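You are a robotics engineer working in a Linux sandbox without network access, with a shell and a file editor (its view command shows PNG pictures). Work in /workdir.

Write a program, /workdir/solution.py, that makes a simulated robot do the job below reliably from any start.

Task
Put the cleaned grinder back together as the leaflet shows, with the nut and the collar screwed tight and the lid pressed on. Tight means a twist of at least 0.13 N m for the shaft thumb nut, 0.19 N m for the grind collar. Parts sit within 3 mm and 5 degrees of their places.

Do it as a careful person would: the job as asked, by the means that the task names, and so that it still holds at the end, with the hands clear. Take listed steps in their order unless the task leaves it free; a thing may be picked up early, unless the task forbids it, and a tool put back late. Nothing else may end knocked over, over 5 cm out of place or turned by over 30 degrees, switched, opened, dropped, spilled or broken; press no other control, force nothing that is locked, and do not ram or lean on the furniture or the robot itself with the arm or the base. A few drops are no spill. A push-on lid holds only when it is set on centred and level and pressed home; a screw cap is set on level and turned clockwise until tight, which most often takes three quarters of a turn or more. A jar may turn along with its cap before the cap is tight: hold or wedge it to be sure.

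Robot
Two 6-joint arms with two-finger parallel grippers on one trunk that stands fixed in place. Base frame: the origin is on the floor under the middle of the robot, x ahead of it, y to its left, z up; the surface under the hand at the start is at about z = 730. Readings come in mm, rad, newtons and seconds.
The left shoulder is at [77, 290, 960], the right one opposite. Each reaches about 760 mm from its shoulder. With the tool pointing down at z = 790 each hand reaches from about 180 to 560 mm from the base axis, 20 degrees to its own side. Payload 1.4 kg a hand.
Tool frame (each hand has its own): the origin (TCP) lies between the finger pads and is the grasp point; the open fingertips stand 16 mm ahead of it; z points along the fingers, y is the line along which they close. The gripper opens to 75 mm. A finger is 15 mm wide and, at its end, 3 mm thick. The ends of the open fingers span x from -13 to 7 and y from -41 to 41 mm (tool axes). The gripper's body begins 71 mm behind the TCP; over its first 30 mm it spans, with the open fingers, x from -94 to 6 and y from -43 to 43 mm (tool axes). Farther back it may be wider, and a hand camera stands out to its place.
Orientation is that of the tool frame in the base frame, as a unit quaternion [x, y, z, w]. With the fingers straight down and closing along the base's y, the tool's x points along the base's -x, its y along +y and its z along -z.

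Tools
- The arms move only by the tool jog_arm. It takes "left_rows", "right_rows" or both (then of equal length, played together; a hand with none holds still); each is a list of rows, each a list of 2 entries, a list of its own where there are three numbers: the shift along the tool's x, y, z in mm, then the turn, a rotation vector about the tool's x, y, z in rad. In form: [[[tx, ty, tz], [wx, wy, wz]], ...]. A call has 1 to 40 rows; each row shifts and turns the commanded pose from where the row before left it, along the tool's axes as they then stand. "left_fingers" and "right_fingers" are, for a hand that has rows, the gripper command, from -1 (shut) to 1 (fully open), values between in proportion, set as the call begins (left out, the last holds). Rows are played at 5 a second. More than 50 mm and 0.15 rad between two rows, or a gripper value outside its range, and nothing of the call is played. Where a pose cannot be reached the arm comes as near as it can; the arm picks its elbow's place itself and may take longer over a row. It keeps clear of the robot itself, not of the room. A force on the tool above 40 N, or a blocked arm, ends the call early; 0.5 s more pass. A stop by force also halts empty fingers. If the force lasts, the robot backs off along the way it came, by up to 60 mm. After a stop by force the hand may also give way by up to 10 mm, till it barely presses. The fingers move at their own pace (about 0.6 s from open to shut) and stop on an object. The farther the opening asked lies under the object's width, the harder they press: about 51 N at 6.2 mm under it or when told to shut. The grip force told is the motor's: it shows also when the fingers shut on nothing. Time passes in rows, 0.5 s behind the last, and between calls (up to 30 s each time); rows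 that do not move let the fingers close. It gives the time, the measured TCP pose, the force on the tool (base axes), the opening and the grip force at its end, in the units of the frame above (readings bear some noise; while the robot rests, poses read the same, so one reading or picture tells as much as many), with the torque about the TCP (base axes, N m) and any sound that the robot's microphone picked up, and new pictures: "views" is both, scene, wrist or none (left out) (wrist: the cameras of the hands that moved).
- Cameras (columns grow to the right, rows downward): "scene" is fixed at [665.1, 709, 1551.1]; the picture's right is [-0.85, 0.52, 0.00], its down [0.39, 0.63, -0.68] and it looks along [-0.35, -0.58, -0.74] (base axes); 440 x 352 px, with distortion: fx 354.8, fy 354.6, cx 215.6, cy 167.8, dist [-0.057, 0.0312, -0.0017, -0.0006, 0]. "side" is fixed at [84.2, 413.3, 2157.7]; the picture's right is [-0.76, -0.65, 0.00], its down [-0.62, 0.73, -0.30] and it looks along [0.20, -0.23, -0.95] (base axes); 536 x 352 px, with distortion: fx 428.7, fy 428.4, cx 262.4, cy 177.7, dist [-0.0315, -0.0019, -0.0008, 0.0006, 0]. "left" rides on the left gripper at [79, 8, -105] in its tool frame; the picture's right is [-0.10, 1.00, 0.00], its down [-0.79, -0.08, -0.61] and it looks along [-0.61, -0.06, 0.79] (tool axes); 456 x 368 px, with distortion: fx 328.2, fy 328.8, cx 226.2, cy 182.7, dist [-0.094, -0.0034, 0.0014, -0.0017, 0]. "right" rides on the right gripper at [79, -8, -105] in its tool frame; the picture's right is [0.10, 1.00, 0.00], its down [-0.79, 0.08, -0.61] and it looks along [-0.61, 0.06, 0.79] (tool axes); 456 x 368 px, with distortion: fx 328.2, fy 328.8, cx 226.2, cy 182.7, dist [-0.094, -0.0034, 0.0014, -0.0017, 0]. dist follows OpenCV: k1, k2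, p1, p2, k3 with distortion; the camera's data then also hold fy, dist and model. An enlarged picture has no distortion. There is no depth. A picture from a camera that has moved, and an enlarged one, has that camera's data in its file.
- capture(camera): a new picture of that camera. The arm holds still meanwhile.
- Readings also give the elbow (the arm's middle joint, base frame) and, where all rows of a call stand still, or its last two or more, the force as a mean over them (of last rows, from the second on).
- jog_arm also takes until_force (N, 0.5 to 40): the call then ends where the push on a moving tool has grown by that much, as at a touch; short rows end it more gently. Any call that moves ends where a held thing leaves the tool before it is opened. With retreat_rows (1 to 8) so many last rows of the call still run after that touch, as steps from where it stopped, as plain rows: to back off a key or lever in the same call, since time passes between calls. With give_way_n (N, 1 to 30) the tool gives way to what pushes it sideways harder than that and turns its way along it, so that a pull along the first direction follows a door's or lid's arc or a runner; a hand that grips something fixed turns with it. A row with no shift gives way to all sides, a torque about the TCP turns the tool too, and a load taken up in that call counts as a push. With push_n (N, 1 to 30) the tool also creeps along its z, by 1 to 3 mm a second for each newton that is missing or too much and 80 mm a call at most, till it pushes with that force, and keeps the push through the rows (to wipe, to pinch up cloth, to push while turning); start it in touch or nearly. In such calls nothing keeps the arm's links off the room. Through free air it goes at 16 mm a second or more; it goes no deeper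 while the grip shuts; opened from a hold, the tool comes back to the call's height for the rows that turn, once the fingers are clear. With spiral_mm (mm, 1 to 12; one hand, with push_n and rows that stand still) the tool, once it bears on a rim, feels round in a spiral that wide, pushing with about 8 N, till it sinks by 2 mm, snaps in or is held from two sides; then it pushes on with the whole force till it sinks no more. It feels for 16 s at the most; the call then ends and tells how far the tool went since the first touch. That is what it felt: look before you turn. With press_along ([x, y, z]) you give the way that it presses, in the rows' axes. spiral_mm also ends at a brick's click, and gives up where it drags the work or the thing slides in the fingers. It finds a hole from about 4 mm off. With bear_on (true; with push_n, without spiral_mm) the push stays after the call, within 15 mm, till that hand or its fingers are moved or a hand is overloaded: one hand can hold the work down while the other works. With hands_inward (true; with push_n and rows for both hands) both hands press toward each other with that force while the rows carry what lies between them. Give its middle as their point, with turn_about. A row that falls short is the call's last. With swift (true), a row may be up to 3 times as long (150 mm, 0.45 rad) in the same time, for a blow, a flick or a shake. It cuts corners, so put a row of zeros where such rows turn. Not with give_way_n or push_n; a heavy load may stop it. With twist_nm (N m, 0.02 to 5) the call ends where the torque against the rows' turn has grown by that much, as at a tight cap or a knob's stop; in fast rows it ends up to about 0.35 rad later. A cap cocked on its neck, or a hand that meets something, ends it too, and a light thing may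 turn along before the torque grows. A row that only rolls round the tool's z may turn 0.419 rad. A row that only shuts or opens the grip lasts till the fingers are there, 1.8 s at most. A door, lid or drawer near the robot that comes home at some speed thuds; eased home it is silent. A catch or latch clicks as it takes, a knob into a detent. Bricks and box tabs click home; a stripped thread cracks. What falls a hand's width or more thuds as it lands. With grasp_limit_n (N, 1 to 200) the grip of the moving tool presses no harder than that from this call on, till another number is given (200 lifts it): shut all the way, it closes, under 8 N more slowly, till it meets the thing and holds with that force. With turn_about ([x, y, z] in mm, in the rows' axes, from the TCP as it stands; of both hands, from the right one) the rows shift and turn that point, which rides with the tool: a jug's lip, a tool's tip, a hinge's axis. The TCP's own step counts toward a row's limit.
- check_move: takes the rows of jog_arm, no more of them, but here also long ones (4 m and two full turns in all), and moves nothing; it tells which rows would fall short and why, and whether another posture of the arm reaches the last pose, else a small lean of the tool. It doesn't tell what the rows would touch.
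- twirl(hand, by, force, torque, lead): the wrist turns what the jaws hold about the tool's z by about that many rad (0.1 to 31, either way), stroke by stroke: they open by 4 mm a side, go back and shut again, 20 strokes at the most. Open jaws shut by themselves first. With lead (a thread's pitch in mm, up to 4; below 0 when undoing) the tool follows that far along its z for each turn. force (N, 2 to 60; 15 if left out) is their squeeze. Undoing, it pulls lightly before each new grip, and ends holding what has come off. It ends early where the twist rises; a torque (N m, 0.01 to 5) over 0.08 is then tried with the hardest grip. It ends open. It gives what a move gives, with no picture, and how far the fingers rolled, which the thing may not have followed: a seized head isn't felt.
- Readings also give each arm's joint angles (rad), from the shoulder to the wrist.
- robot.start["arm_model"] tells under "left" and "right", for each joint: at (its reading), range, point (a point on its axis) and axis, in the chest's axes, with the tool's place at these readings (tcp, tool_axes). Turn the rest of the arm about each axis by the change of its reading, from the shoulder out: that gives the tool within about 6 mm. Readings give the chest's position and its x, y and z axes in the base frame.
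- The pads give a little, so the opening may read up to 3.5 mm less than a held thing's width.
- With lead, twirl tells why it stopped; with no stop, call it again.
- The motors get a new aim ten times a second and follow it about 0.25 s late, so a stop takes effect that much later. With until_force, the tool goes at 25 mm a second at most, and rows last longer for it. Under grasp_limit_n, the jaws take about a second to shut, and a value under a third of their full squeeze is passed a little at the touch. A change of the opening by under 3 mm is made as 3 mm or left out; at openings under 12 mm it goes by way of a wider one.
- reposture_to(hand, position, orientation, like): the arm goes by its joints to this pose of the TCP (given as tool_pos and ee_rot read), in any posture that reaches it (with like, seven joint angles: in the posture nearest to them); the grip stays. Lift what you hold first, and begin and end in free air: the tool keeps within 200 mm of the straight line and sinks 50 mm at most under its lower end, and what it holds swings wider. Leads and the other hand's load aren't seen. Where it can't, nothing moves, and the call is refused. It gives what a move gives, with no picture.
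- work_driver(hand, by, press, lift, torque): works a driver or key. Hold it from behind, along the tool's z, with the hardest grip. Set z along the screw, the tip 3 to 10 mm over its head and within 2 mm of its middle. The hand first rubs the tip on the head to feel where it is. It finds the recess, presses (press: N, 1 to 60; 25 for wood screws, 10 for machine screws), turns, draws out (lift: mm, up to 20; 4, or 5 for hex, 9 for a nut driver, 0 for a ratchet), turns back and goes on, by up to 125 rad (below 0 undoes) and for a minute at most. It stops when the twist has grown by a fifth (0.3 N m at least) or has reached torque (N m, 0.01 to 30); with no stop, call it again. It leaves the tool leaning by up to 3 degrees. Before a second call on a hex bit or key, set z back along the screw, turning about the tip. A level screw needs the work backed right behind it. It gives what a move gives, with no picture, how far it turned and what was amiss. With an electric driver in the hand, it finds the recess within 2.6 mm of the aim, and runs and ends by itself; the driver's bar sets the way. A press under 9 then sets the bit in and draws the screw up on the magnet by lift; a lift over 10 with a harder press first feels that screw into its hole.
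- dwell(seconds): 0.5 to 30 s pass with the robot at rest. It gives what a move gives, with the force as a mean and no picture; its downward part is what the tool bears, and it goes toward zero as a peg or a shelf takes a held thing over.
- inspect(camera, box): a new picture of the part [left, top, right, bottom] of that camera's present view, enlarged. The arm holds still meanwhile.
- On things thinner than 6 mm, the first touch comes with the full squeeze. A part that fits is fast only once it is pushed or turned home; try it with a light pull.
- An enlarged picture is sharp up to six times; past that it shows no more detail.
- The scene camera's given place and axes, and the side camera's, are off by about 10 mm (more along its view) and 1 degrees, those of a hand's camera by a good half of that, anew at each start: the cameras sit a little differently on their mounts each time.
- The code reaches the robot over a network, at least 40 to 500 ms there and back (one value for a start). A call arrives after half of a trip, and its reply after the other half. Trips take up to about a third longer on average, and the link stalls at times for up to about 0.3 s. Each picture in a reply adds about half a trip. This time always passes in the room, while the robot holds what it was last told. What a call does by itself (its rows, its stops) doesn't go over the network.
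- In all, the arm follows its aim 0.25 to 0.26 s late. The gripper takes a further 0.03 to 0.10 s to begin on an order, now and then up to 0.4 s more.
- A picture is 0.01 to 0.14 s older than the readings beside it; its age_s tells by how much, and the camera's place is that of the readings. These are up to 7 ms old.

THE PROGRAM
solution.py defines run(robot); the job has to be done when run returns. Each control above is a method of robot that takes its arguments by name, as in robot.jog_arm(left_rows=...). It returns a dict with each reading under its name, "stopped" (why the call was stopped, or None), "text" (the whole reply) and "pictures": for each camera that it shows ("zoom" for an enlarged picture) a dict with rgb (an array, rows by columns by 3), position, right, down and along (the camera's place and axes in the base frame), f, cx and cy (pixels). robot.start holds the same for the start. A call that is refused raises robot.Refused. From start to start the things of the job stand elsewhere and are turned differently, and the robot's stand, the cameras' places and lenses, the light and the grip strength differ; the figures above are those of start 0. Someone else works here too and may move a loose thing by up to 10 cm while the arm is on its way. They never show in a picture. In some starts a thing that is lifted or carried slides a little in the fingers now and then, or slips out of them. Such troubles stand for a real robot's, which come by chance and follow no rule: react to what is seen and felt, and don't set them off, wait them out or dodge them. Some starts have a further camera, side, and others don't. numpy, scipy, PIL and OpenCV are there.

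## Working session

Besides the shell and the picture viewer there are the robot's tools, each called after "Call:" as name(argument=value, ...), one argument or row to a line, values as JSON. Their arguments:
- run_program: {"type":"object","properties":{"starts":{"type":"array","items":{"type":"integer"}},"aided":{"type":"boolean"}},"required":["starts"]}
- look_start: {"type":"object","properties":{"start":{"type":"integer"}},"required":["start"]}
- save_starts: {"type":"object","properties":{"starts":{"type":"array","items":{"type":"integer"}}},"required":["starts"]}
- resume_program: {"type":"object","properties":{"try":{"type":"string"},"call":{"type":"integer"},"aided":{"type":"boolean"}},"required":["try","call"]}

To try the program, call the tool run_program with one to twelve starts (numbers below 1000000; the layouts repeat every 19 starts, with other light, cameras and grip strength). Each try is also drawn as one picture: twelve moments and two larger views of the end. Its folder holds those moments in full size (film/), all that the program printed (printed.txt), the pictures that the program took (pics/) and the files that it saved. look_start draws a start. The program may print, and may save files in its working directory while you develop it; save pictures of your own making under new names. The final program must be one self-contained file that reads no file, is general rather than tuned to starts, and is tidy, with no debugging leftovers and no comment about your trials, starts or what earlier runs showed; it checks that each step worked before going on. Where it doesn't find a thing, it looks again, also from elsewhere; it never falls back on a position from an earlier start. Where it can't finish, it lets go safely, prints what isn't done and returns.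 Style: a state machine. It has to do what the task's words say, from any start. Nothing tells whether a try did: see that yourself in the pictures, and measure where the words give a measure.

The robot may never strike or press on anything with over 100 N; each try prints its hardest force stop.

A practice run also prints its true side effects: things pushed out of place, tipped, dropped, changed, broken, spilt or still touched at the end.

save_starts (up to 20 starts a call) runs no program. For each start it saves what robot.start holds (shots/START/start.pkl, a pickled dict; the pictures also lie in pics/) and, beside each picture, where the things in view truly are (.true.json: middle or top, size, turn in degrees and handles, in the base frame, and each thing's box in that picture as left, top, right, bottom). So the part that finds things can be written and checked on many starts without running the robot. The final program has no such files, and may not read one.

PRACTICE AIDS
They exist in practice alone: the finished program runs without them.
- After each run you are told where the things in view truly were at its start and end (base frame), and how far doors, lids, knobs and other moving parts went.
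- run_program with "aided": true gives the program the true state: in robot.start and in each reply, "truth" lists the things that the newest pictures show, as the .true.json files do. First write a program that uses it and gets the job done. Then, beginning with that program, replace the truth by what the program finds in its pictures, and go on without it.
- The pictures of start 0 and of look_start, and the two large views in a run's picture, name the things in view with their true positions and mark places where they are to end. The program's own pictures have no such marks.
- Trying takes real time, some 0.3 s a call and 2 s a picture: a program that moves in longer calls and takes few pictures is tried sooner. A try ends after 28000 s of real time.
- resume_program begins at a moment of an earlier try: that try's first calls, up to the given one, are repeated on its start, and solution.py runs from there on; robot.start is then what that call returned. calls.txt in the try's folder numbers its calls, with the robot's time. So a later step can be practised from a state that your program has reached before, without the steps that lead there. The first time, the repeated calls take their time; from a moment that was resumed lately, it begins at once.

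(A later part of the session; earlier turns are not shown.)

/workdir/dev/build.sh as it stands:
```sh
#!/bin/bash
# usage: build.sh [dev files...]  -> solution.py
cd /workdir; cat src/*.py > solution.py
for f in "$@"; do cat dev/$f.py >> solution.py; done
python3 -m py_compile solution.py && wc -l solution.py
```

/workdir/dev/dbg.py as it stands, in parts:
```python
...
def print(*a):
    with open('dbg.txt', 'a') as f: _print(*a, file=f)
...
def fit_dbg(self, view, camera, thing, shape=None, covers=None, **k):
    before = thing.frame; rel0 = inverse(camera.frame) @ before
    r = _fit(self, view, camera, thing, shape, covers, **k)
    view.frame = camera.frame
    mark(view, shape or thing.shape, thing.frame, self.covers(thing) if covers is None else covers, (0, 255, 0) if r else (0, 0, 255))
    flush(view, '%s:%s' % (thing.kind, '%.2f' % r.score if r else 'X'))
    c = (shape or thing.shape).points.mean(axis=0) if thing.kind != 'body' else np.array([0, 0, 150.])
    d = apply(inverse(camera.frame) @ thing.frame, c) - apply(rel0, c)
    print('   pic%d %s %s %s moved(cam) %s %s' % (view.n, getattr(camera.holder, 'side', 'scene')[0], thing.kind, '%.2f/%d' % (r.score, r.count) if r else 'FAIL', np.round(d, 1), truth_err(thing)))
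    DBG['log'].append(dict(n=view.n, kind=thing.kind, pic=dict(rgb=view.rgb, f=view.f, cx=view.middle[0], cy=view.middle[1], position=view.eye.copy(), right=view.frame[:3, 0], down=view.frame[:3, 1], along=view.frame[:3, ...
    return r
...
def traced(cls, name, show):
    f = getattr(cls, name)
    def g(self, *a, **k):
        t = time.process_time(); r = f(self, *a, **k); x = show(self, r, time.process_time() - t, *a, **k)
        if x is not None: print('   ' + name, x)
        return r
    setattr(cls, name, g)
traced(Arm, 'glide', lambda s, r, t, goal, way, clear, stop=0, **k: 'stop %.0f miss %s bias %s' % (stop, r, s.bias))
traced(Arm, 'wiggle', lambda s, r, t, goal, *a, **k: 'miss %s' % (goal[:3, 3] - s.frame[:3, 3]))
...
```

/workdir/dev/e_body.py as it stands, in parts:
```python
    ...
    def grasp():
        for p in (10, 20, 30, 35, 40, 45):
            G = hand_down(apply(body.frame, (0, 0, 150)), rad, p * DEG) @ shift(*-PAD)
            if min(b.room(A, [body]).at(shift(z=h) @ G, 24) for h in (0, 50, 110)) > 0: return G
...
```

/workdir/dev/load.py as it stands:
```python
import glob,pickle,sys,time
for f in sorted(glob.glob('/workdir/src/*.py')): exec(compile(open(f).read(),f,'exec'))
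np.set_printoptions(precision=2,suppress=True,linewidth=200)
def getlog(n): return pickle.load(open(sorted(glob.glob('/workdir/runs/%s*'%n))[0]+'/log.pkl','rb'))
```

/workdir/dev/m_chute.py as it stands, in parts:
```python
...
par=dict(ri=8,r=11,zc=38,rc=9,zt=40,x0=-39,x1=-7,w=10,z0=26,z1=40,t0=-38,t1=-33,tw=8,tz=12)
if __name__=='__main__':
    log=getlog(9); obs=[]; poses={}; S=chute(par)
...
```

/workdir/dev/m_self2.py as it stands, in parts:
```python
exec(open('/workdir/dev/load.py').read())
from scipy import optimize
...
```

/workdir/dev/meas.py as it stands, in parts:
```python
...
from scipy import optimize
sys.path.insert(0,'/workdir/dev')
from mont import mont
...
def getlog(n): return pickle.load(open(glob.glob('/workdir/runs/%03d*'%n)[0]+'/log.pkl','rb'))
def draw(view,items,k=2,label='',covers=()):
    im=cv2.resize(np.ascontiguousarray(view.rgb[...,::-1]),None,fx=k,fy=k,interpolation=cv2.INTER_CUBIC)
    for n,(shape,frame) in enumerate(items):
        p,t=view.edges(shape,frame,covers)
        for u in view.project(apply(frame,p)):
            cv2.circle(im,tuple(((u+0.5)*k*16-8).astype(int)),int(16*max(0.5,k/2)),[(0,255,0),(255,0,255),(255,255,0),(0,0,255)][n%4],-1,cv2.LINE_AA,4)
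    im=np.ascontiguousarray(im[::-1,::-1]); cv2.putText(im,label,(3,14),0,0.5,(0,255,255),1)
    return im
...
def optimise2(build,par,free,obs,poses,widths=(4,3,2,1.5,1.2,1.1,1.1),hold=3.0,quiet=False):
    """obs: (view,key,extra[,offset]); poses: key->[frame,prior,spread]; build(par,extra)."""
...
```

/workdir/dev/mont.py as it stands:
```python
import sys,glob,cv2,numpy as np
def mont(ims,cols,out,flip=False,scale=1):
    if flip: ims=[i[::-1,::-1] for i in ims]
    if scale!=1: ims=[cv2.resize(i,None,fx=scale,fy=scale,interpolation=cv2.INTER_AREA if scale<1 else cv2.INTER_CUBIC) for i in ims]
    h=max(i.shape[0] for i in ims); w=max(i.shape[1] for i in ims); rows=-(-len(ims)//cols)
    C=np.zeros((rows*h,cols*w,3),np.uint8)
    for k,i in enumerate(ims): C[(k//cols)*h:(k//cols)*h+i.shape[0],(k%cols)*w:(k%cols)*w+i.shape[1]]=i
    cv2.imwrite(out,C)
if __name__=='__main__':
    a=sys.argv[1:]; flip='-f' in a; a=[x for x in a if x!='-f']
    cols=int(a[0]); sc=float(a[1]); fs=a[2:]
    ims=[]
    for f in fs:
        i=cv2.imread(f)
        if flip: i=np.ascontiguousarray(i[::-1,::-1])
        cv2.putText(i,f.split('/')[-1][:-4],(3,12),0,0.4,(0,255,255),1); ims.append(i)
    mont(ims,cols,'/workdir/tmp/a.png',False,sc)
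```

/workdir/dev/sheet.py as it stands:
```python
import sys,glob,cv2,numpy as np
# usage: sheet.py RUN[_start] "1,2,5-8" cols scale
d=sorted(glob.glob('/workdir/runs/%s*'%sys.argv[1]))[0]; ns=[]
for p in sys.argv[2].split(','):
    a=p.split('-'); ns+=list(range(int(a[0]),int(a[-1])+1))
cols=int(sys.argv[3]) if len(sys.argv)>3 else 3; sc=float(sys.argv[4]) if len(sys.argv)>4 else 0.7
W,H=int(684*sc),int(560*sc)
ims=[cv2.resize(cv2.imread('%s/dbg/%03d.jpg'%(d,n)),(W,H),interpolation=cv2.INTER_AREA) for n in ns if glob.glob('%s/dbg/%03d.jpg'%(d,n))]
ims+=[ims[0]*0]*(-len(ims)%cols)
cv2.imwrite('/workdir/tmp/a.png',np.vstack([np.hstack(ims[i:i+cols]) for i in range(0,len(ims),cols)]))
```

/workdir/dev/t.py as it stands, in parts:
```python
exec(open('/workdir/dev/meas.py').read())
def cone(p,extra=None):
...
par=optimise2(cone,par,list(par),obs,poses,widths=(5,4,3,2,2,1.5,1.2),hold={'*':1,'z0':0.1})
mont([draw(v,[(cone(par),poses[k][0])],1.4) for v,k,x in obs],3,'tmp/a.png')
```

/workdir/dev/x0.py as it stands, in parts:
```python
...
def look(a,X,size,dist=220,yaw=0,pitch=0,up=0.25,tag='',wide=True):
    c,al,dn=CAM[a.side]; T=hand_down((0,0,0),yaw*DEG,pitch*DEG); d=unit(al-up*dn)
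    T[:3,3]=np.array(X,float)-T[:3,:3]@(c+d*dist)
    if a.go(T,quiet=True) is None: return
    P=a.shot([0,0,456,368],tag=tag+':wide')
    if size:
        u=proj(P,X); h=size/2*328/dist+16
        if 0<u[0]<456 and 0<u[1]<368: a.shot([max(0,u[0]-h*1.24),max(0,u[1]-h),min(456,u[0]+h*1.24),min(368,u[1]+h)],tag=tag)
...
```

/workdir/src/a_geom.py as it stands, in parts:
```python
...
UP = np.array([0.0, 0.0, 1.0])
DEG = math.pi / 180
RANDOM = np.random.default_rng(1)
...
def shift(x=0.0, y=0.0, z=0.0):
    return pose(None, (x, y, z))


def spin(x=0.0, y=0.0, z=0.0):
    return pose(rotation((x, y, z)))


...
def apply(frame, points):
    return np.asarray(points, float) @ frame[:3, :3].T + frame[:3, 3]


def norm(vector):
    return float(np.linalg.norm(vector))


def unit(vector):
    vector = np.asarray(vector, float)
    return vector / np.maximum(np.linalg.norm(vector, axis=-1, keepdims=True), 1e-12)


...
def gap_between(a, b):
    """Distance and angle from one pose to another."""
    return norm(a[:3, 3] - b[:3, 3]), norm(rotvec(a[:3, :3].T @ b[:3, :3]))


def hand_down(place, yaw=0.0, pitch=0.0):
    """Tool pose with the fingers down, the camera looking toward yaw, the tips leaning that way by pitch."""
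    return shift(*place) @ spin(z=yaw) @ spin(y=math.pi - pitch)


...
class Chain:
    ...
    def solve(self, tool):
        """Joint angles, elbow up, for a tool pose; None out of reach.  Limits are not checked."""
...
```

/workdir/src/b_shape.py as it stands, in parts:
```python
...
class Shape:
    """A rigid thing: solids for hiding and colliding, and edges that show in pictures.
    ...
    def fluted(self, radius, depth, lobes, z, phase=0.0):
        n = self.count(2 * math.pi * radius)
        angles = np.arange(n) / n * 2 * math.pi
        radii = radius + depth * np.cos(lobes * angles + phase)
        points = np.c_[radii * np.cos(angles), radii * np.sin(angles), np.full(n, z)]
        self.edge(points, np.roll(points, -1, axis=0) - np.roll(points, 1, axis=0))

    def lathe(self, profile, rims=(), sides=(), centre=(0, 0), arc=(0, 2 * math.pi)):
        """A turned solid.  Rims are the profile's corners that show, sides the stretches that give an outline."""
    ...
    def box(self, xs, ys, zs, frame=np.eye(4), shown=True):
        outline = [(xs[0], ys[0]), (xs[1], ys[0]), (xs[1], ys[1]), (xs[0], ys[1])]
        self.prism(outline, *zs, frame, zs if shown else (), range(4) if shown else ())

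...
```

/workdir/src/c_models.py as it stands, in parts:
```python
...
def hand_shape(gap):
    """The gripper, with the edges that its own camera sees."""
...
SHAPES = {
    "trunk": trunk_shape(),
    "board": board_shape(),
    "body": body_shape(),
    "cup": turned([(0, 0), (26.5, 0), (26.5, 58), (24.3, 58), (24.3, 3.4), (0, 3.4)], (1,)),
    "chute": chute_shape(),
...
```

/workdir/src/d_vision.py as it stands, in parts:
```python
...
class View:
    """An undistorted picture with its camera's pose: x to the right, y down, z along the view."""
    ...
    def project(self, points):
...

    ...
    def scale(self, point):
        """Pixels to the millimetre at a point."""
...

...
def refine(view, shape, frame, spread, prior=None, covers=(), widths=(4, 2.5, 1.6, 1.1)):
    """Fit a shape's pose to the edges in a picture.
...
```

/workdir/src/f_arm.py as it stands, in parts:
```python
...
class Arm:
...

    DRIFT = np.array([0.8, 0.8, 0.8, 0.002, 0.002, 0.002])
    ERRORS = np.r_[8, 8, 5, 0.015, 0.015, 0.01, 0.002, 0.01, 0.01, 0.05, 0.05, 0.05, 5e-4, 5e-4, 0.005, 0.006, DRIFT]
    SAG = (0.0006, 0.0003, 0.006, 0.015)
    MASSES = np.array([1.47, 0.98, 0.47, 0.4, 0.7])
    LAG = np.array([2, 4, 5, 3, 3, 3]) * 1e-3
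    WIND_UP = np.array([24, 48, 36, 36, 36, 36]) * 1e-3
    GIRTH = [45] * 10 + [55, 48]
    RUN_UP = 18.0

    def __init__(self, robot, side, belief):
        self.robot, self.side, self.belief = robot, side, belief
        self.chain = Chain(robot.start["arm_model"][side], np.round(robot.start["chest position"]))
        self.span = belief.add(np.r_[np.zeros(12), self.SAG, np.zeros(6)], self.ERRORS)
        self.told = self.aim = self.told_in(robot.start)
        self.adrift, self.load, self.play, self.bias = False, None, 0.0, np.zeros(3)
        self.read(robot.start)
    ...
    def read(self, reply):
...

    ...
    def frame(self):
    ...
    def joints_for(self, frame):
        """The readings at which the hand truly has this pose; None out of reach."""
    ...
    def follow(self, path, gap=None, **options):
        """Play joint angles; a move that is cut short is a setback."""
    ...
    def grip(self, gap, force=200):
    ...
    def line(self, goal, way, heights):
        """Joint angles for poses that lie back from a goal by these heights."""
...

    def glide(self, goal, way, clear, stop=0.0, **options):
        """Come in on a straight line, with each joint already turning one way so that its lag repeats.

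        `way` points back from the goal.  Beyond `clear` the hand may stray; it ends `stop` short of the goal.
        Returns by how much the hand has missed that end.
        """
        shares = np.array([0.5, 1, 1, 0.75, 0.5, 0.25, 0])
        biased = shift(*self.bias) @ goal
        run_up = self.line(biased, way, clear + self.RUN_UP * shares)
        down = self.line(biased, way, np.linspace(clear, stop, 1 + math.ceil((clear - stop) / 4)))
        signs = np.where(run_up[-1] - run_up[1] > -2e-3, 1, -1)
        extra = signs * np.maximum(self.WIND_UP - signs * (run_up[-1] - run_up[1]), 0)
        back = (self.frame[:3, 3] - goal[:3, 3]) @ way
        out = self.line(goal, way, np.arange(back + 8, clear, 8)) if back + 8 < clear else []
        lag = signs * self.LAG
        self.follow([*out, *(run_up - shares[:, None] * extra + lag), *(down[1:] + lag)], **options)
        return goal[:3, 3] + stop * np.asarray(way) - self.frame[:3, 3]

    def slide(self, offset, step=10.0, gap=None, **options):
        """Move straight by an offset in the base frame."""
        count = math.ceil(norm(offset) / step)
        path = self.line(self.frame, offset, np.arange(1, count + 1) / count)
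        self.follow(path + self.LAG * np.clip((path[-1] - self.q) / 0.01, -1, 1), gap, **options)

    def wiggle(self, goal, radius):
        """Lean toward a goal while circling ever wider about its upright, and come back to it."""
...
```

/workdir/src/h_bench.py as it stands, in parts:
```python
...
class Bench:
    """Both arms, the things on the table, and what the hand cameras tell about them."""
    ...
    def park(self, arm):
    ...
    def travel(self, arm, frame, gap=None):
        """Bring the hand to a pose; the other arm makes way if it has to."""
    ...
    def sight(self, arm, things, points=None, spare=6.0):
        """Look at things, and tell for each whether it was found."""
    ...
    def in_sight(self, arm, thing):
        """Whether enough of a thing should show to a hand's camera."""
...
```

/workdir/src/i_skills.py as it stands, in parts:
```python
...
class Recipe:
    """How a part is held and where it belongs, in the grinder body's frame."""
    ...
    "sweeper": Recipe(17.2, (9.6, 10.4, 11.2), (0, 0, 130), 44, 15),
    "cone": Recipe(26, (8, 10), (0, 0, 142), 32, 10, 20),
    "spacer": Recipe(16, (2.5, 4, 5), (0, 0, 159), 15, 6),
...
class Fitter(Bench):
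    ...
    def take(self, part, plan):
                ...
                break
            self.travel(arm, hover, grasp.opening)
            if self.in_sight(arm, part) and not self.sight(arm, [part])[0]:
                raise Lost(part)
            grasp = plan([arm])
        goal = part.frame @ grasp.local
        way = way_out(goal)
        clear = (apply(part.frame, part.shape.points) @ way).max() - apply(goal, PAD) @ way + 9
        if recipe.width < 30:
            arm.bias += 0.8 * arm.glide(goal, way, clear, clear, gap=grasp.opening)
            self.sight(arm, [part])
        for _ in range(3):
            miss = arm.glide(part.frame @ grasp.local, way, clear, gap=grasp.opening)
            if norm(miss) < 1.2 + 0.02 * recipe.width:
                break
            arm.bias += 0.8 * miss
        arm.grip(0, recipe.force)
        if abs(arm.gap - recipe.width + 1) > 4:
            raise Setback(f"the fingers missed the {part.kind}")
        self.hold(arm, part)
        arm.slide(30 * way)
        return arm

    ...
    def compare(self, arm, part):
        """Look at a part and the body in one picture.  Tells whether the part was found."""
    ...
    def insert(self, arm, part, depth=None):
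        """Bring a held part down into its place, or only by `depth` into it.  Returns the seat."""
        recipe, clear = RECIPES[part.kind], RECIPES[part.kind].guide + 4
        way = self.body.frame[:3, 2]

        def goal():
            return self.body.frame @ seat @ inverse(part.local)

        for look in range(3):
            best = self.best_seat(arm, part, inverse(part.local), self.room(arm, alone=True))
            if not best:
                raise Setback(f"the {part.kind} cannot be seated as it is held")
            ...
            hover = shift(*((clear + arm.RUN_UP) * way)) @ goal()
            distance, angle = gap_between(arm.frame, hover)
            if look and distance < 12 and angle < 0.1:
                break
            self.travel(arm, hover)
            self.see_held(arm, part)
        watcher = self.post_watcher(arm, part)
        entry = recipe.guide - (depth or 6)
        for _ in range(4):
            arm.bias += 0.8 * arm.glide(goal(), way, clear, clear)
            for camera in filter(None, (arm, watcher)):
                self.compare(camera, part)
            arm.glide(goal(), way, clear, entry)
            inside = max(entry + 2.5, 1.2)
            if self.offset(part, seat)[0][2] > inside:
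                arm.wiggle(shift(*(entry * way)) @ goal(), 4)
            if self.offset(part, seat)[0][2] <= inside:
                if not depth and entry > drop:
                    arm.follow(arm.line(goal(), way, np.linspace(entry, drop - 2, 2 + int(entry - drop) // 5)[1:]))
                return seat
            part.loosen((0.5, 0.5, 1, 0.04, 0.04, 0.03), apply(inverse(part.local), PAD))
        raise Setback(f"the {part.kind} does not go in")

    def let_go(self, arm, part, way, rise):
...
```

```bash
cd /workdir; for s in 7 11; do sed -n '/== cone/,$p' runs/021_start$s/dbg.txt | head -12; done; python3 dev/sheet.py 021_start7 "11-12" 2 0.8
```

```text
== cone [c30 t51 r65]
   plan_grasp 0.4s ('left', 0.19, 40, 'pitch 15', 'pad 8.0')
   pic11 l cone 0.70/156 moved(cam) [ 2.7  0.1 -1. ] err [-0.2  2.   0. ] tilt 0.0/0
   plan_grasp 0.3s ('left', 0.21, 40, 'pitch 15', 'pad 8.0')
   pic12 l cone 0.69/155 moved(cam) [-0.6  0.3 -1. ] err [-0.8  1.8  0.1] tilt 0.0/0
   plan_grasp 0.3s ('left', 0.2, 40, 'pitch 15', 'pad 8.0')
   glide stop 18 miss [ 0.27 -1.68 -0.81] bias [0. 0. 0.]
   pic13 l cone 0.71/153 moved(cam) [-0.3 -0.1 -0.4] err [-1.   1.7  0.1] tilt 0.0/0
   glide stop 0 miss [0.25 1.73 0.35] bias [ 0.22 -1.34 -0.64]
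   glide stop 0 miss [-0.04 -0.13  0.05] bias [ 0.42  0.04 -0.36]
   grip (0, 20) -> 29.6
Traceback (most recent call last):
== cone [c34 t51 r69]
   plan_grasp 0.4s ('left', 0.21, 40, 'pitch 15', 'pad 8.0')
   pic12 l cone 0.76/155 moved(cam) [ 0.9 -0.2 -2.7] err [-1.9  0.3  0. ] tilt 0.0/0
   plan_grasp 0.3s ('left', 0.22, 40, 'pitch 15', 'pad 8.0')
   pic13 l cone 0.72/151 moved(cam) [ 0.4  0.4 -0.9] err [-2.4  0.2  0. ] tilt 0.0/0
   plan_grasp 0.3s ('left', 0.21, 40, 'pitch 15', 'pad 8.0')
   glide stop 18 miss [ 2.29 -0.58  0.99] bias [0. 0. 0.]
   pic14 l cone 0.75/149 moved(cam) [-0.7 -0.3  0. ] err [-2.3 -0.   0. ] tilt 0.0/0
   glide stop 0 miss [-0.3   0.03 -0.29] bias [ 1.83 -0.46  0.79]
   grip (0, 20) -> 29.8
Traceback (most recent call last):
  File "solution.py", line 1719, in run
```

```bash
cd /workdir; python3 - <<'E'
s=open('src/f_arm.py').read()
a=s.index('    def glide(self'); b=s.index('    def slide(self')
s=s[:a]+'''    def glide(self, goal, way, **options):
        """Come in to a pose against the direction `way`, with each joint turning one way so that its lag repeats.

        What the hand misses by is made up for in the next glide.
        """
        shares = np.array([0.5, 1, 1, 0.7, 0.4, 0.15, 0, 0, 0])
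        path = self.line(shift(*self.bias) @ goal, way, self.RUN_UP * np.array([0.7, 1, 1, 0.85, 0.7, 0.5, 0.3, 0.12, 0]))
        signs = np.where(path[-1] - path[1] > -2e-3, 1, -1)
        extra = signs * np.maximum(self.WIND_UP - signs * (path[-1] - path[1]), 0)
        back = (self.frame[:3, 3] - goal[:3, 3]) @ way
        out = self.line(goal, way, np.arange(back + 8, 6, 8)) if back < -2 else []
        self.follow([*out, *(path - shares[:, None] * extra + signs * self.LAG)], **options)
        self.bias = self.bias + 0.8 * np.clip(goal[:3, 3] - self.frame[:3, 3], -4, 4)

    def advance(self, goal, step=3.0, **options):
        """Go straight on to a pose near by, keeping the lag that the joints have."""
        count = math.ceil(gap_between(self.frame, goal)[0] / step)
        offset = goal[:3, 3] - self.frame[:3, 3]
        path = self.line(self.frame, offset, np.arange(count + 1) / count)
        self.follow(path[1:] - path[0] + self.chain.solve(self.aim), **options)

    def line_up(self, goal, way, height, within, look=lambda: None, **options):
        """Come to rest at a height over goal(), at most `within` to its side, with the joints ready to go on."""
        for _ in range(5):
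            self.glide(shift(*(height * way)) @ goal(), way, **options)
            look()
            if norm(np.cross(goal()[:3, 3] - self.frame[:3, 3], way)) < within:
                break
            within *= 1.15

'''+s[b:]
s=s.replace("    RUN_UP = 18.0","    RUN_UP = 22.0")
open('src/f_arm.py','w').write(s)

s=open('src/i_skills.py').read()
s=s.replace('"cone": Recipe(26, (8, 10), (0, 0, 142), 32, 10, 20)','"cone": Recipe(30, (6, 8, 10), (0, 0, 142), 32, 10)')
a=s.index('        if recipe.width < 30:\n'); b=s.index('        arm.grip(0, recipe.force)')
s=s[:a]+'''        arm.line_up(lambda: part.frame @ grasp.local, way, clear, 0.7 + 0.02 * recipe.width,
                    lambda: recipe.width < 25 and self.in_sight(arm, part) and self.sight(arm, [part]), gap=grasp.opening)
        arm.advance(part.frame @ grasp.local, 4)
'''+s[b:]
a=s.index('        for _ in range(4):\n            arm.bias'); b=s.index('                return seat\n')
s=s[:a]+'''        inside = max(entry + 2.5, 1.2)
        for _ in range(4):
            arm.line_up(goal, way, clear, 0.45, lambda: [self.compare(camera, part) for camera in (arm, watcher) if camera])
            arm.advance(shift(*(entry * way)) @ goal(), 2)
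            if self.offset(part, seat)[0][2] > inside:
                arm.wiggle(shift(*(entry * way)) @ goal(), 4)
            if self.offset(part, seat)[0][2] <= inside:
                if not depth and entry > drop:
                    arm.advance(shift(*((drop - 1) * way)) @ goal(), 4)
'''+s[b:]
s=s.replace("RECIPES[part.kind].guide + 4\n","RECIPES[part.kind].guide + 3\n")
open('src/i_skills.py','w').write(s)
s=open('dev/dbg.py').read()
s=s.replace("""lambda s, r, t, goal, way, clear, stop=0, **k: 'stop %.0f miss %s bias %s' % (stop, r, s.bias))""","""lambda s, r, t, goal, way, **k: 'miss %s bias %s' % (goal[:3, 3] - s.frame[:3, 3], s.bias))
traced(Arm, 'advance', lambda s, r, t, goal, *a, **k: 'miss %s' % (goal[:3, 3] - s.frame[:3, 3]))""")
open('dev/dbg.py','w').write(s)
E
dev/build.sh dbg e_common e_asm
```

```text
1749 solution.py
```

Call:
run_program(
  starts=[7,11],
  aided=true,
)

```text
start 7: the program ran to its end; ended at 194 s after 132 calls; force stops 0; side effects: gr nut is still touched; picture: runs/022_start7/film.png
truly, at the start (base frame, mm): blue grinder body middle [313.0, -20.0, 827.0], turned -91.0 degrees; catch cup middle [318.0, 86.0, 769.0], turned -47.0 degrees; grinder chute middle [207.0, 203.0, 757.0], turned 138.0 degrees; brass sweeper middle [211.0, 424.0, 736.0], turned 117.0 degrees; cone burr middle [363.0, 276.0, 748.0], turned -31.0 degrees; white spacer middle [325.0, 355.0, 750.0], turned -91.0 degrees; carrier spring middle [417.0, 77.0, 747.0], turned -23.0 degrees; carrier spring middle [279.0, 237.0, 747.0], turned 149.0 degrees; carrier spring middle [391.0, 110.0, 747.0], turned 26.0 degrees; red burr carrier middle [349.0, 179.0, 752.0], turned -88.0 degrees; ring burr middle [348.0, 426.0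, 741.0], turned -57.0 degrees; orange bean guard middle [182.0, -314.0, 755.0], turned -90.0 degrees; blue hopper middle [266.0, -391.0, 758.0], turned 19.0 degrees; rubber bellows middle [420.0, -240.0, 759.0], turned -74.0 degrees; shaft thumb nut middle [422.0, 291.0, 746.0], turned -173.0 degrees; grind collar middle [280.0, -165.0, 762.0], turned 176.0 degrees
truly, at the end (base frame, mm): blue grinder body middle [313.0, -20.0, 827.0], turned -91.0 degrees; catch cup middle [318.0, 86.0, 769.0], turned -47.0 degrees; grinder chute middle [207.0, 203.0, 757.0], turned 138.0 degrees; brass sweeper middle [351.0, -21.0, 876.0], turned 103.0 degrees; cone burr middle [350.0, -20.0, 890.0], turned -73.0 degrees; white spacer middle [351.0, -20.0, 901.0], turned -150.0 degrees; carrier spring middle [417.0, 77.0, 747.0], turned -23.0 degrees; carrier spring middle [279.0, 237.0, 747.0], turned 149.0 degrees; carrier spring middle [391.0, 110.0, 747.0], turned 26.0 degrees; red burr carrier middle [349.0, 179.0, 752.0], turned -88.0 degrees; ring burr middle [348.0, 426.0, 741.0], turned -57.0 degrees; orange bean guard middle [182.0, -314.0, 755.0], turned -90.0 degrees; blue hopper middle [266.0, -391.0, 758.0], turned 19.0 degrees; rubber bellows middle [420.0, -240.0, 759.0], turned -74.0 degrees; shaft thumb nut middle [351.0, -21.0, 919.0], turned 141.0 degrees; grind collar middle [280.0, -165.0, 762.0], turned 176.0 degrees
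CHECKPOINT sweeper call 41 [c41 t62 r89]
CHECKPOINT cone call 65 [c65 t101 r133]
CHECKPOINT spacer call 100 [c100 t150 r208]
CHECKPOINT nut call 132 [c132 t193 r267]
[c132 t193 r267]

start 11: the program ran to its end; ended at 211 s after 135 calls; force stops 0; side effects: gr spacer is still touched; picture: runs/022_start11/film.png
truly, at the start (base frame, mm): blue grinder body middle [377.0, -5.0, 827.0], turned -90.0 degrees; catch cup middle [352.0, 194.0, 769.0], turned -95.0 degrees; grinder chute middle [494.0, -8.0, 757.0], turned 177.0 degrees; brass sweeper middle [221.0, 369.0, 741.0], turned 139.0 degrees; cone burr middle [314.0, 322.0, 748.0], turned -79.0 degrees; white spacer middle [380.0, 370.0, 750.0], turned -90.0 degrees; carrier spring middle [339.0, 262.0, 747.0], turned -48.0 degrees; carrier spring middle [455.0, 119.0, 747.0], turned 48.0 degrees; carrier spring middle [389.0, 141.0, 747.0], turned -172.0 degrees; red burr carrier middle [482.0, 179.0, 752.0], turned -169.0 degrees; ring burr middle [492.0, 410.0, 751.0], turned -111.0 degrees; orange bean guard middle [227.0, -267.0, 751.0], turned 127.0 degrees; blue hopper middle [357.0, -307.0, 758.0], turned -165.0 degrees; rubber bellows middle [435.0, -216.0, 759.0], turned 87.0 degrees; shaft thumb nut middle [222.0, 292.0, 736.0], turned -46.0 degrees; grind collar middle [328.0, -134.0, 762.0], turned -72.0 degrees
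truly, at the end (base frame, mm): blue grinder body middle [377.0, -5.0, 827.0], turned -90.0 degrees; catch cup middle [352.0, 194.0, 769.0], turned -95.0 degrees; grinder chute middle [494.0, -8.0, 757.0], turned 177.0 degrees; brass sweeper middle [415.0, -5.0, 876.0], turned 180.0 degrees; cone burr middle [415.0, -5.0, 890.0], turned -126.0 degrees; white spacer middle [417.0, -8.0, 916.0], turned -139.0 degrees; carrier spring middle [339.0, 262.0, 747.0], turned -48.0 degrees; carrier spring middle [455.0, 119.0, 747.0], turned 48.0 degrees; carrier spring middle [389.0, 141.0, 747.0], turned -172.0 degrees; red burr carrier middle [482.0, 179.0, 752.0], turned -169.0 degrees; ring burr middle [492.0, 410.0, 751.0], turned -111.0 degrees; orange bean guard middle [227.0, -267.0, 751.0], turned 127.0 degrees; rubber bellows middle [435.0, -216.0, 759.0], turned 87.0 degrees; shaft thumb nut middle [222.0, 292.0, 736.0], turned -46.0 degrees; grind collar middle [328.0, -134.0, 762.0], turned -72.0 degrees; walnut bellows lid middle [337.0, -432.0, 747.0], turned 180.0 degrees
CHECKPOINT sweeper call 46 [c46 t67 r96]
CHECKPOINT cone call 74 [c74 t110 r142]
Traceback (most recent call last):
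  File "solution.py", line 1725, in run
    try: work(robot)
         ~~~~^^^^^^^
  File "solution.py", line 1746, in work
    for k in ('sweeper', 'cone', 'spacer'): do(b, T[k][0])
                                            ~~^^^^^^^^^^^^
  File "solution.py", line 1736, in do
    seat = b.insert(arm, part, depth)
  File "solution.py", line 1612, in insert
    raise Setback(f"the {part.kind} does not go in")
<run_path>.Setback: the spacer does not go in

[c135 t211 r365]
```

```bash
cd /workdir; sed -n '/== spacer/,$p' runs/022_start11/dbg.txt | cut -c1-140 | head -60
```

```text
== spacer [c74 t110 r142]
   plan_grasp 0.5s ('left', 0.28, 30, 'pitch 15', 'pad 2.5')
   pic31 l spacer 0.64/127 moved(cam) [-0.5 -0.9 -2.6] err [-2.1 -0.5  0. ] tilt 0.0/0
   plan_grasp 0.4s ('left', 0.25, 30, 'pitch 15', 'pad 2.5')
   pic32 l spacer 0.67/126 moved(cam) [ 1.   0.5 -1.4] err [-3.  -0.4  0.1] tilt 0.0/0
   plan_grasp 0.5s ('left', 0.25, 30, 'pitch 15', 'pad 2.5')
   glide miss [ 1.13 -1.11 -0.23] bias [ 0.91 -0.89 -0.18]
   pic33 l spacer 0.58/124 moved(cam) [-1.1 -0.4 -0.2] err [-3.  -0.8  0.1] tilt 0.0/0
   glide miss [ 0.43 -0.49 -0.62] bias [ 1.25 -1.27 -0.68]
   pic34 l spacer 0.61/124 moved(cam) [-0.3  0.2 -0.4] err [-3.2 -1.   0.1] tilt 0.0/0
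   advance miss [ 0.47 -0.32  0.37]
   grip (0, 200) -> 15.5
   pic35 l body 0.80/876 moved(cam) [-0. -0. -0.] err [-0.8 -0.1 -0. ] tilt 0.0/0
   pic35 l spacer 0.55/88 moved(cam) [ 0.  -0.4 -0.2] err [-1.8  2.   3. ] tilt 0.4/0
   glide miss [ 0.92 -1.57  0.09] bias [ 0.74 -1.25  0.07]
   pic36 l body 0.75/760 moved(cam) [-0.2  0.4  0. ] err [-0.8 -0.1 -0. ] tilt 0.0/0
   pic36 l spacer 0.58/82 moved(cam) [ 0.  0. -0.] err [-2.5  2.   2.6] tilt 0.5/1
   pic37 r body 0.68/697 moved(cam) [-0.   0.6 -0.1] err [-0.8 -0.1 -0. ] tilt 0.0/0
   pic37 r spacer FAIL moved(cam) [0. 0. 0.] err [-2.5  2.   2.6] tilt 0.5/1
   glide miss [-0.15 -0.7   0.16] bias [ 0.62 -1.82  0.21]
   pic38 l body 0.75/764 moved(cam) [ 0.3 -0.1 -0.1] err [-0.8 -0.1 -0. ] tilt 0.0/0
   pic38 l spacer 0.60/82 moved(cam) [ 0.   0.  -0.1] err [-1.8  1.6  2.8] tilt 0.6/1
   pic39 r body 0.68/651 moved(cam) [-0.   0.1 -0. ] err [-0.8 -0.1 -0. ] tilt 0.0/0
   pic39 r spacer FAIL moved(cam) [0. 0. 0.] err [-1.8  1.6  2.8] tilt 0.6/1
   glide miss [-0.3  -0.1   0.04] bias [ 0.37 -1.9   0.24]
   pic40 l body 0.75/764 moved(cam) [-0.3  0.2 -0. ] err [-0.8 -0.1 -0. ] tilt 0.0/0
   pic40 l spacer 0.56/82 moved(cam) [ 0.  0. -0.] err [-2.2  1.4  2.9] tilt 0.4/1
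   pic41 r body 0.68/652 moved(cam) [ 0.  0. -0.] err [-0.8 -0.1 -0. ] tilt 0.0/0
   pic41 r spacer FAIL moved(cam) [0. 0. 0.] err [-2.2  1.4  2.9] tilt 0.4/1
   advance miss [-0.52 -0.6  -8.13]
   offset [-0.74 -0.2  17.13] tilt 0.2
   wiggle miss [-0.87 -0.79 -7.93]
   offset [-1.2  -0.07 16.96] tilt 0.7
   glide miss [-0.27  0.34  0.18] bias [ 0.16 -1.63  0.38]
   pic42 l body 0.76/794 moved(cam) [-0.2  0.1 -0.1] err [-0.8 -0.1 -0. ] tilt 0.0/0
   pic42 l spacer 0.58/83 moved(cam) [ 0.  -0.  -0.1] err [-2.4  2.   2.9] tilt 0.8/1
   pic43 r body 0.68/658 moved(cam) [ 0.  0. -0.] err [-0.8 -0.1 -0. ] tilt 0.0/0
   pic43 r spacer FAIL moved(cam) [0. 0. 0.] err [-2.4  2.   2.9] tilt 0.8/1
   glide miss [-0.43  0.02  0.37] bias [-0.19 -1.61  0.68]
   pic44 l body 0.75/766 moved(cam) [-0.   0.   0.1] err [-0.8 -0.1 -0. ] tilt 0.0/0
   pic44 l spacer 0.56/82 moved(cam) [-0.  0. -0.] err [-2.4  2.   2.7] tilt 0.2/0
   pic45 r body 0.68/642 moved(cam) [0. 0. 0.] err [-0.8 -0.1 -0. ] tilt 0.0/0
   pic45 r spacer FAIL moved(cam) [0. 0. 0.] err [-2.4  2.   2.7] tilt 0.2/0
   glide miss [ 0.66 -0.44  0.09] bias [ 0.34 -1.96  0.75]
   pic46 l body 0.74/762 moved(cam) [ 0.3 -0.2 -0.1] err [-0.8 -0.1 -0. ] tilt 0.0/0
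   pic46 l spacer 0.61/82 moved(cam) [ 0.  0. -0.] err [-2.4  2.4  2.8] tilt 0.4/1
   pic47 r body 0.67/640 moved(cam) [ 0.  0. -0.] err [-0.8 -0.1 -0. ] tilt 0.0/0
   pic47 r spacer FAIL moved(cam) [0. 0. 0.] err [-2.4  2.4  2.8] tilt 0.4/1
   glide miss [-0.02  0.4   0.26] bias [ 0.33 -1.64  0.96]
   pic48 l body 0.74/774 moved(cam) [-0.1  0.1  0. ] err [-0.8 -0.1 -0. ] tilt 0.0/0
   pic48 l spacer 0.55/82 moved(cam) [ 0.  0. -0.] err [-2.6  2.2  2.8] tilt 0.3/0
   pic49 r body 0.68/642 moved(cam) [ 0.  0. -0.] err [-0.8 -0.1 -0. ] tilt 0.0/0
   pic49 r spacer FAIL moved(cam) [0. 0. 0.] err [-2.6  2.2  2.8] tilt 0.3/0
   advance miss [ 0.07 -0.01 -8.25]
   offset [ 0.05  0.1  17.27] tilt 0.5
   wiggle miss [-0.77 -0.56 -8.27]
   offset [-1.03  0.13 17.3 ] tilt 1.0
   glide miss [ 0.65 -1.14  0.66] bias [ 0.84 -2.54  1.49]
   pic50 l body 0.75/786 moved(cam) [-0.2  0.3 -0. ] err [-0.8 -0.1 -0.1] tilt 0.0/0
   pic50 l spacer 0.60/82 moved(cam) [ 0.  0. -0.] err [-2.3  1.6  3.4] tilt 0.7/1
```

```bash
cd /workdir; sed -n '/== cone/,$p' runs/022_start7/dbg.txt | cut -c1-120 | grep -v " body "
```

```text
== cone [c41 t62 r89]
   plan_grasp 0.6s ('left', 0.69, 44, 'pitch 15', 'pad 6.0')
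   pic19 l cone 0.71/156 moved(cam) [ 1.1  0.3 -0.9] err [-0.5  0.8  0. ] tilt 0.0/0
   plan_grasp 0.5s ('left', 0.69, 44, 'pitch 15', 'pad 6.0')
   glide miss [ 0.17 -0.03  0.4 ] bias [ 0.14 -0.03  0.32]
   advance miss [-0.21 -1.03  0.32]
   grip (0, 200) -> 29.2
   pic20 l cone 0.82/133 moved(cam) [ 0.  -0.2 -0.4] err [0.5 2.  0.6] tilt 0.4/0
   glide miss [-0.03 -1.3   3.6 ] bias [-0.03 -1.04  2.88]
   pic21 l cone 0.77/133 moved(cam) [ 0.  -0.  -0.3] err [1.  1.8 0.9] tilt 0.9/1
   pic22 r cone 0.82/86 moved(cam) [-0.5 -1.3 -0.8] err [ 1.2  1.2 -0.2] tilt 1.0/1
   glide miss [0.26 0.63 1.14] bias [ 0.18 -0.54  3.79]
   pic23 l cone 0.83/133 moved(cam) [ 0.   0.  -0.1] err [1.  1.7 0. ] tilt 0.6/1
   pic24 r cone 0.82/87 moved(cam) [-0.  -0.1 -0.2] err [ 1.   1.6 -0.1] tilt 0.7/1
   glide miss [-0.11 -1.09 -0.15] bias [ 0.1  -1.41  3.68]
   pic25 l cone 0.83/133 moved(cam) [ 0.   0.  -0.1] err [ 0.8  1.2 -0.5] tilt 0.6/1
   pic26 r cone 0.82/87 moved(cam) [ 0.  -0.1 -0.1] err [0.7 1.2 0.3] tilt 0.7/1
   advance miss [-0.26 -0.22 -1.78]
   offset [-0.34  0.15 27.77] tilt 0.5
   offset [-0.34  0.15 27.77] tilt 0.5
   advance miss [ 0.26  0.08 -2.75]
   offset [ 0.04 -0.31  1.75] tilt 0.2
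   grip (37,) -> 37.2
   pic27 l cone 0.63/136 moved(cam) [-0.2 -0.5 -0.8] err [0.9 1.4 0.5] tilt 0.8/0
   pic28 r cone 0.74/133 moved(cam) [-0.1 -0.4 -0.2] err [1.  1.1 0.1] tilt 0.2/0
   offset [-0.34 -0.58 -0.36] tilt 0.2
CHECKPOINT cone call 65 [c65 t101 r133]
== spacer [c65 t101 r133]
   plan_grasp 0.6s ('left', 0.24, 30, 'pitch 15', 'pad 2.5')
   pic29 l spacer 0.64/127 moved(cam) [ 2.  -0.5 -1.7] err [-1.5  1.3  0.1] tilt 0.0/0
   plan_grasp 0.4s ('left', 0.26, 30, 'pitch 15', 'pad 2.5')
   glide miss [ 0.32 -1.24  1.04] bias [ 0.25 -0.99  0.83]
   pic30 l spacer 0.57/126 moved(cam) [-1.   0.2 -1.2] err [-2.1  0.7  0.1] tilt 0.0/0
   glide miss [-0.94  1.5  -0.46] bias [-0.5   0.21  0.46]
   pic31 l spacer 0.56/126 moved(cam) [-0.3  0.2 -0.4] err [-2.4  0.6  0.2] tilt 0.0/0
   glide miss [-0.09 -0.44  0.53] bias [-0.57 -0.15  0.89]
   pic32 l spacer 0.56/126 moved(cam) [ 0.4 -0.  -0.4] err [-2.7  0.6  0.2] tilt 0.1/0
   advance miss [-0.03  0.21 -0.17]
   grip (0, 200) -> 15.2
   pic33 l spacer 0.51/81 moved(cam) [ 0.2 -0.3  0.1] err [0.1 2.9 2.4] tilt 0.4/0
   glide miss [-1.23  0.05  0.46] bias [-0.98  0.04  0.36]
   pic34 l spacer 0.49/81 moved(cam) [ 0.  -0.  -0.1] err [-0.3  2.9  1.8] tilt 0.1/1
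   pic35 r spacer 0.70/59 moved(cam) [-1.7 -3.2 -1.4] err [ 1.2  0.5 -0.6] tilt 0.2/1
   glide miss [-0.42 -0.39 -0.37] bias [-1.32 -0.27  0.07]
   pic36 l spacer 0.51/81 moved(cam) [-0.   0.  -0.1] err [1.6 1.3 0.1] tilt 0.1/0
   pic37 r spacer 0.69/55 moved(cam) [-0.1  0.1  0. ] err [1.7 1.3 0.1] tilt 0.2/0
   glide miss [-0.11 -1.04  0.07] bias [-1.41 -1.1   0.13]
   pic38 l spacer 0.53/81 moved(cam) [ 0.  -0.  -0.1] err [1.6 1.  0. ] tilt 0.1/1
   pic39 r spacer 0.69/55 moved(cam) [-0.2  0.  -0. ] err [1.8 1.  0. ] tilt 0.2/1
   glide miss [-1.49 -0.77  0.36] bias [-2.6  -1.72  0.42]
   pic40 l spacer 0.51/82 moved(cam) [-0. -0. -0.] err [ 1.7  0.7 -0. ] tilt 0.1/1
   pic41 r spacer 0.64/62 moved(cam) [-0.  0.  0.] err [ 1.7  0.7 -0. ] tilt 0.2/1
   glide miss [ 0.84  1.34 -0.05] bias [-1.93 -0.64  0.37]
   pic42 l spacer 0.56/82 moved(cam) [-0.  0. -0.] err [ 1.4  1.2 -0.4] tilt 0.1/1
   pic43 r spacer 0.68/58 moved(cam) [-0.1  0.   0. ] err [ 1.5  1.2 -0.4] tilt 0.3/1
   advance miss [ 0.1  -0.89  1.19]
   offset [-0.72 -0.64  7.83] tilt 0.5
   offset [-0.72 -0.64  7.83] tilt 0.5
   advance miss [ 0.78 -0.91 -0.2 ]
   offset [-0.23 -1.16  3.71] tilt 0.4
   grip (23,) -> 23.2
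   pic44 l spacer 0.63/106 moved(cam) [-1.6 -0.6 -1.1] err [-0.9  0.7  0. ] tilt 1.8/0
   pic45 r spacer 0.56/33 moved(cam) [-0.4 -0.4 -0. ] err [-0.5  0.6 -0.3] tilt 1.7/0
   offset [ 1.22 -1.05 -0.27] tilt 1.7
CHECKPOINT spacer call 100 [c100 t150 r208]
== nut [c100 t150 r208]
   plan_grasp 0.4s ('left', 0.34, 32, 'pitch 15', 'pad 7.0')
   pic46 l nut 0.70/142 moved(cam) [ 0.6 -0.3 -0. ] err [-0.1  0.5 -0. ] tilt 0.0/0
   plan_grasp 0.3s ('left', 0.35, 32, 'pitch 15', 'pad 7.0')
   pic47 l nut 0.70/141 moved(cam) [-0.2 -0.  -0.3] err [-0.3  0.5  0. ] tilt 0.0/0
   plan_grasp 0.3s ('left', 0.34, 32, 'pitch 15', 'pad 7.0')
   glide miss [-0.76 -1.29  1.12] bias [-0.61 -1.03  0.89]
   pic48 l nut 0.67/140 moved(cam) [ 0.2 -0.2 -0.1] err [-0.3  0.6  0. ] tilt 0.0/0
   glide miss [ 0.32  0.62 -0.84] bias [-0.35 -0.54  0.22]
   pic49 l nut 0.68/140 moved(cam) [-0.1 -0.3 -0.2] err [-0.4  0.6  0. ] tilt 0.0/0
   advance miss [0.33 1.87 0.98]
   grip (0, 200) -> 17.6
   pic50 l nut 0.80/87 moved(cam) [0.1 0.1 0.6] err [1.5 1.8 0.2] tilt 0.9/0
   glide miss [-1.43 -0.88  0.73] bias [-1.15 -0.7   0.58]
   pic51 l nut 0.80/87 moved(cam) [-0.   0.   0.3] err [1.5 1.  0.4] tilt 0.2/1
   pic52 r nut 0.67/71 moved(cam) [-0.4  0.  -0.2] err [1.7 0.9 0.4] tilt 0.6/1
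   glide miss [ 0.45 -0.05  0.58] bias [-0.79 -0.74  1.05]
   pic53 l nut 0.79/88 moved(cam) [-0.  0.  0.] err [1.7 1.  0.4] tilt 0.4/2
   pic54 r nut 0.81/64 moved(cam) [0.1 0.1 0.1] err [1.6 1.1 0.5] tilt 0.4/2
   glide miss [ 0.63 -0.    0.47] bias [-0.28 -0.75  1.42]
   pic55 l nut 0.80/86 moved(cam) [-0. -0.  0.] err [ 1.1  0.8 -0.4] tilt 0.5/2
   pic56 r nut 0.77/60 moved(cam) [-0.1  0.1 -0. ] err [ 1.1  0.8 -0.3] tilt 0.4/2
   glide miss [-1.41 -0.39  0.22] bias [-1.41 -1.06  1.59]
   pic57 l nut 0.80/86 moved(cam) [-0. -0.  0.] err [ 1.   1.5 -0.2] tilt 0.3/2
   pic58 r nut 0.78/62 moved(cam) [0.1 0.1 0.1] err [ 0.9  1.5 -0.1] tilt 0.1/2
   glide miss [ 0.83 -0.1   1.16] bias [-0.75 -1.14  2.52]
   pic59 l nut 0.79/86 moved(cam) [-0.  0.  0.] err [ 1.1  0.8 -0.1] tilt 0.5/2
   pic60 r nut 0.82/59 moved(cam) [-0.1 -0.1 -0. ] err [ 1.2  0.7 -0.2] tilt 0.4/2
   advance miss [-0.12  0.06 -1.71]
   offset [-0.13 -0.01  9.71] tilt 0.1
   offset [-0.13 -0.01  9.71] tilt 0.1
   pic61 l nut 0.84/86 moved(cam) [-0. -0.  0.] err [ 1.2  0.7 -0.2] tilt 0.1/2
   pic62 r nut 0.81/62 moved(cam) [ 0.  -0.1 -0. ] err [ 1.2  0.7 -0.2] tilt 0.2/2
   offset [-0.62  0.62  9.82] tilt 0.2
CHECKPOINT nut call 132 [c132 t193 r267]
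[c132 t193 r267]
```

```bash
cd /workdir; cat > dev/e_creep.py <<'E'

def work(robot):
    b = Bench(robot); L, R = b.arms; b.park(R)
    for place, yaw, pitch in (((400, 0, 960), -0.7, 15), ((330, 330, 800), 0.3, 15), ((500, 20, 950), -0.5, 35)):
        G = hand_down(place, yaw, pitch * DEG)
        b.travel(L, shift(z=30) @ G)
        for rep in range(3):
            G = shift(*RANDOM.normal(0, 1, 3)) @ G
            L.glide(G, UP); qg = L.joints_for(G)
            print(' err', (qg - L.q) * 1e3, 'lag', (L.chain.solve(L.aim) - L.q) * 1e3)
            for it in range(4):
                qg = L.joints_for(G); e = qg - L.q; cmd = L.chain.solve(L.aim); lag = cmd - L.q
                new = np.where(np.abs(e) < 3e-4, cmd, np.where(e * lag > 0, cmd + e, qg + np.sign(e) * L.LAG * 0.8))
                q0 = L.q.copy(); L.follow([new])
                print('   creep dcmd', (new - cmd) * 1e3, 'dq', (L.q - q0) * 1e3, 'lag', (new - L.q) * 1e3, 'miss', G[:3, 3] - L.frame[:3, 3])
E
dev/build.sh dbg e_common e_creep
cat > dev/m_tri.py <<'E'
# triangulated shape refinement from assembly logs
exec(open('/workdir/dev/load.py').read()); _g=getlog
src=open('/workdir/dev/meas.py').read(); exec(src[src.index('def draw('):]); sys.path.insert(0,'/workdir/dev'); from mont import mont
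def gather(runs,kind,limit=14):
    """pairs of consecutive pictures of a part from different cameras"""
    obs=[];poses={}
    for r in runs:
        log=_g(r); E=[e for e in log if e['kind']==kind]
        for a,b in zip(E,E[1:]):
            if b['n']==a['n']+1 and norm(a['pic']['position']-b['pic']['position'])>100 and a['ok']:
                key=(r,a['n'])
                if (r,a['n']-1) in poses or (r,a['n']-2) in poses or (r,a['n']-4) in poses: continue
                for e in (a,b):
                    v=View(e['pic']); v.covers=[(hand_shape(round(g)),F,0.8) for g,F in e['hands']]+[(SHAPES[k],F,0.3) for k,F in e['things'] if k not in (kind,'board')]
                    obs.append((v,key,None))
                F=b['frame']
                if not b['ok']:
                    ray=unit(F[:3,3]-a['pic']['position'])
                    F=max([refine(obs[-1][0],SHAPES[kind],shift(*(ray*d))@F,[.3,.3,.3,.01,.01,.01],widths=(3,2)) for d in range(-8,9)],key=lambda f:f.score).frame
                poses[key]=[F,F,[5,5,5,.03,.03,.2]]
    return obs,poses
def L(prof,rims=None,sides=()):
    def b(p,extra=None):
        S=Shape(0.7); P=[tuple(p[c] if isinstance(c,str) else c for c in pt) for pt in prof]
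        S.lathe(P,rims=[i for i,q in enumerate(P) if q[0]] if rims is None else rims,sides=sides); return S
    return b
def sweeper(p,extra=None):
    S=L([('ri',0),('ro',0),('ro','t'),('rh','t'),('rh','H'),('ri','H')],sides=(3,))(p)
    for a in (0,120,240): S.box((p['rh'],p['rl']),(-p['w'],p['w']),(p['t'],p['h']),spin(z=a*DEG))
    return S
def cone(p,extra=None):
    S=L([('ri',0),(14.3,0),(9.4,'H'),('ri','H')],rims=(0,3))(p)
    S.fluted(p['rb'],p['ab'],9,0.3,p['ph']); S.fluted(p['rt'],p['at'],9,p['H']); return S
M=dict(sweeper=(sweeper,dict(ri=4.5,ro=19.5,t=2.6,rh=8.6,H=12,rl=19.2,w=.85,h=5.3)),
 cone=(cone,dict(ri=4.4,H=16.8,rb=14.8,ab=.64,ph=3.34,rt=9.8,at=.41)),
 spacer=(L([('ri',0),('ro',0),('ro','H'),('ri','H')],sides=(1,)),dict(ri=4.4,ro=8.1,H=4)),
 nut=(L([('ri',0),('ro',0),('ro','zc'),('rc','H'),('ri','H')],rims=(0,1,3,4),sides=(1,)),dict(ri=4.3,ro=9,zc=11.6,rc=8.9,H=12)),
)
if __name__=='__main__':
    ims=[]
    for kind in sys.argv[2:]:
        b,par=M[kind]; obs,poses=gather(sys.argv[1].split(','),kind); print(kind,len(obs))
        par=optimise2(b,par,list(par),obs,poses,widths=(4,3,2,1.5,1.2,1.2),hold=1)
        for v,k,x in obs[:2]+obs[-2:]:
            im=draw(v,[(b(par),poses[k][0])],2); c=(v.size-v.project(apply(poses[k][0],(0,0,b(par).high[2]/2))))*2; h=int(max(80,2.6*b(par).high[0]*v.scale(poses[k][0][:3,3])))
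            ims.append(cv2.resize(cv2.getRectSubPix(im,(2*h,2*h),tuple(c)),(380,380)))
    mont(ims,4,'tmp/a.png')
E
timeout 500 python3 dev/m_tri.py 022_start7,022_start11,021_start7,021_start11 sweeper cone spacer nut
```

```text
1742 solution.py
sweeper 24
scores [0.   0.8  0.32 0.77 0.76 0.77 0.78 0.77 0.74 0.73 0.26 0.77 0.63 0.72 0.79 0.76 0.06 0.85 0.   0.81 0.22 0.78 0.25 0.78]
ri=4.65(0.01) ro=19.93(0.01) t=2.55(0.02) rh=8.90(0.01) H=12.03(0.02) rl=19.72(0.02) w=0.95(0.01) h=5.31(0.02)
cone 12
scores [0.   0.85 0.26 0.87 0.86 0.86 0.   0.83 0.15 0.84 0.87 0.82]
ri=4.52(0.02) H=17.21(0.04) rb=14.97(0.03) ab=0.58(0.02) ph=3.10(0.07) rt=10.10(0.02) at=0.40(0.02)
spacer 20
scores [0.   0.53 0.32 0.53 0.54 0.65 0.57 0.48 0.45 0.55 0.   0.59 0.61 0.69 0.52 0.73 0.53 0.69 0.47 0.65]
ri=4.69(0.02) ro=8.29(0.02) H=3.67(0.03)
nut 10
scores [0.   0.82 0.5  0.79 0.81 0.79 0.46 0.81 0.84 0.76]
ri=4.26(0.02) ro=9.21(0.03) zc=11.60(1.00) rc=8.81(0.02) H=11.51(0.04)
```

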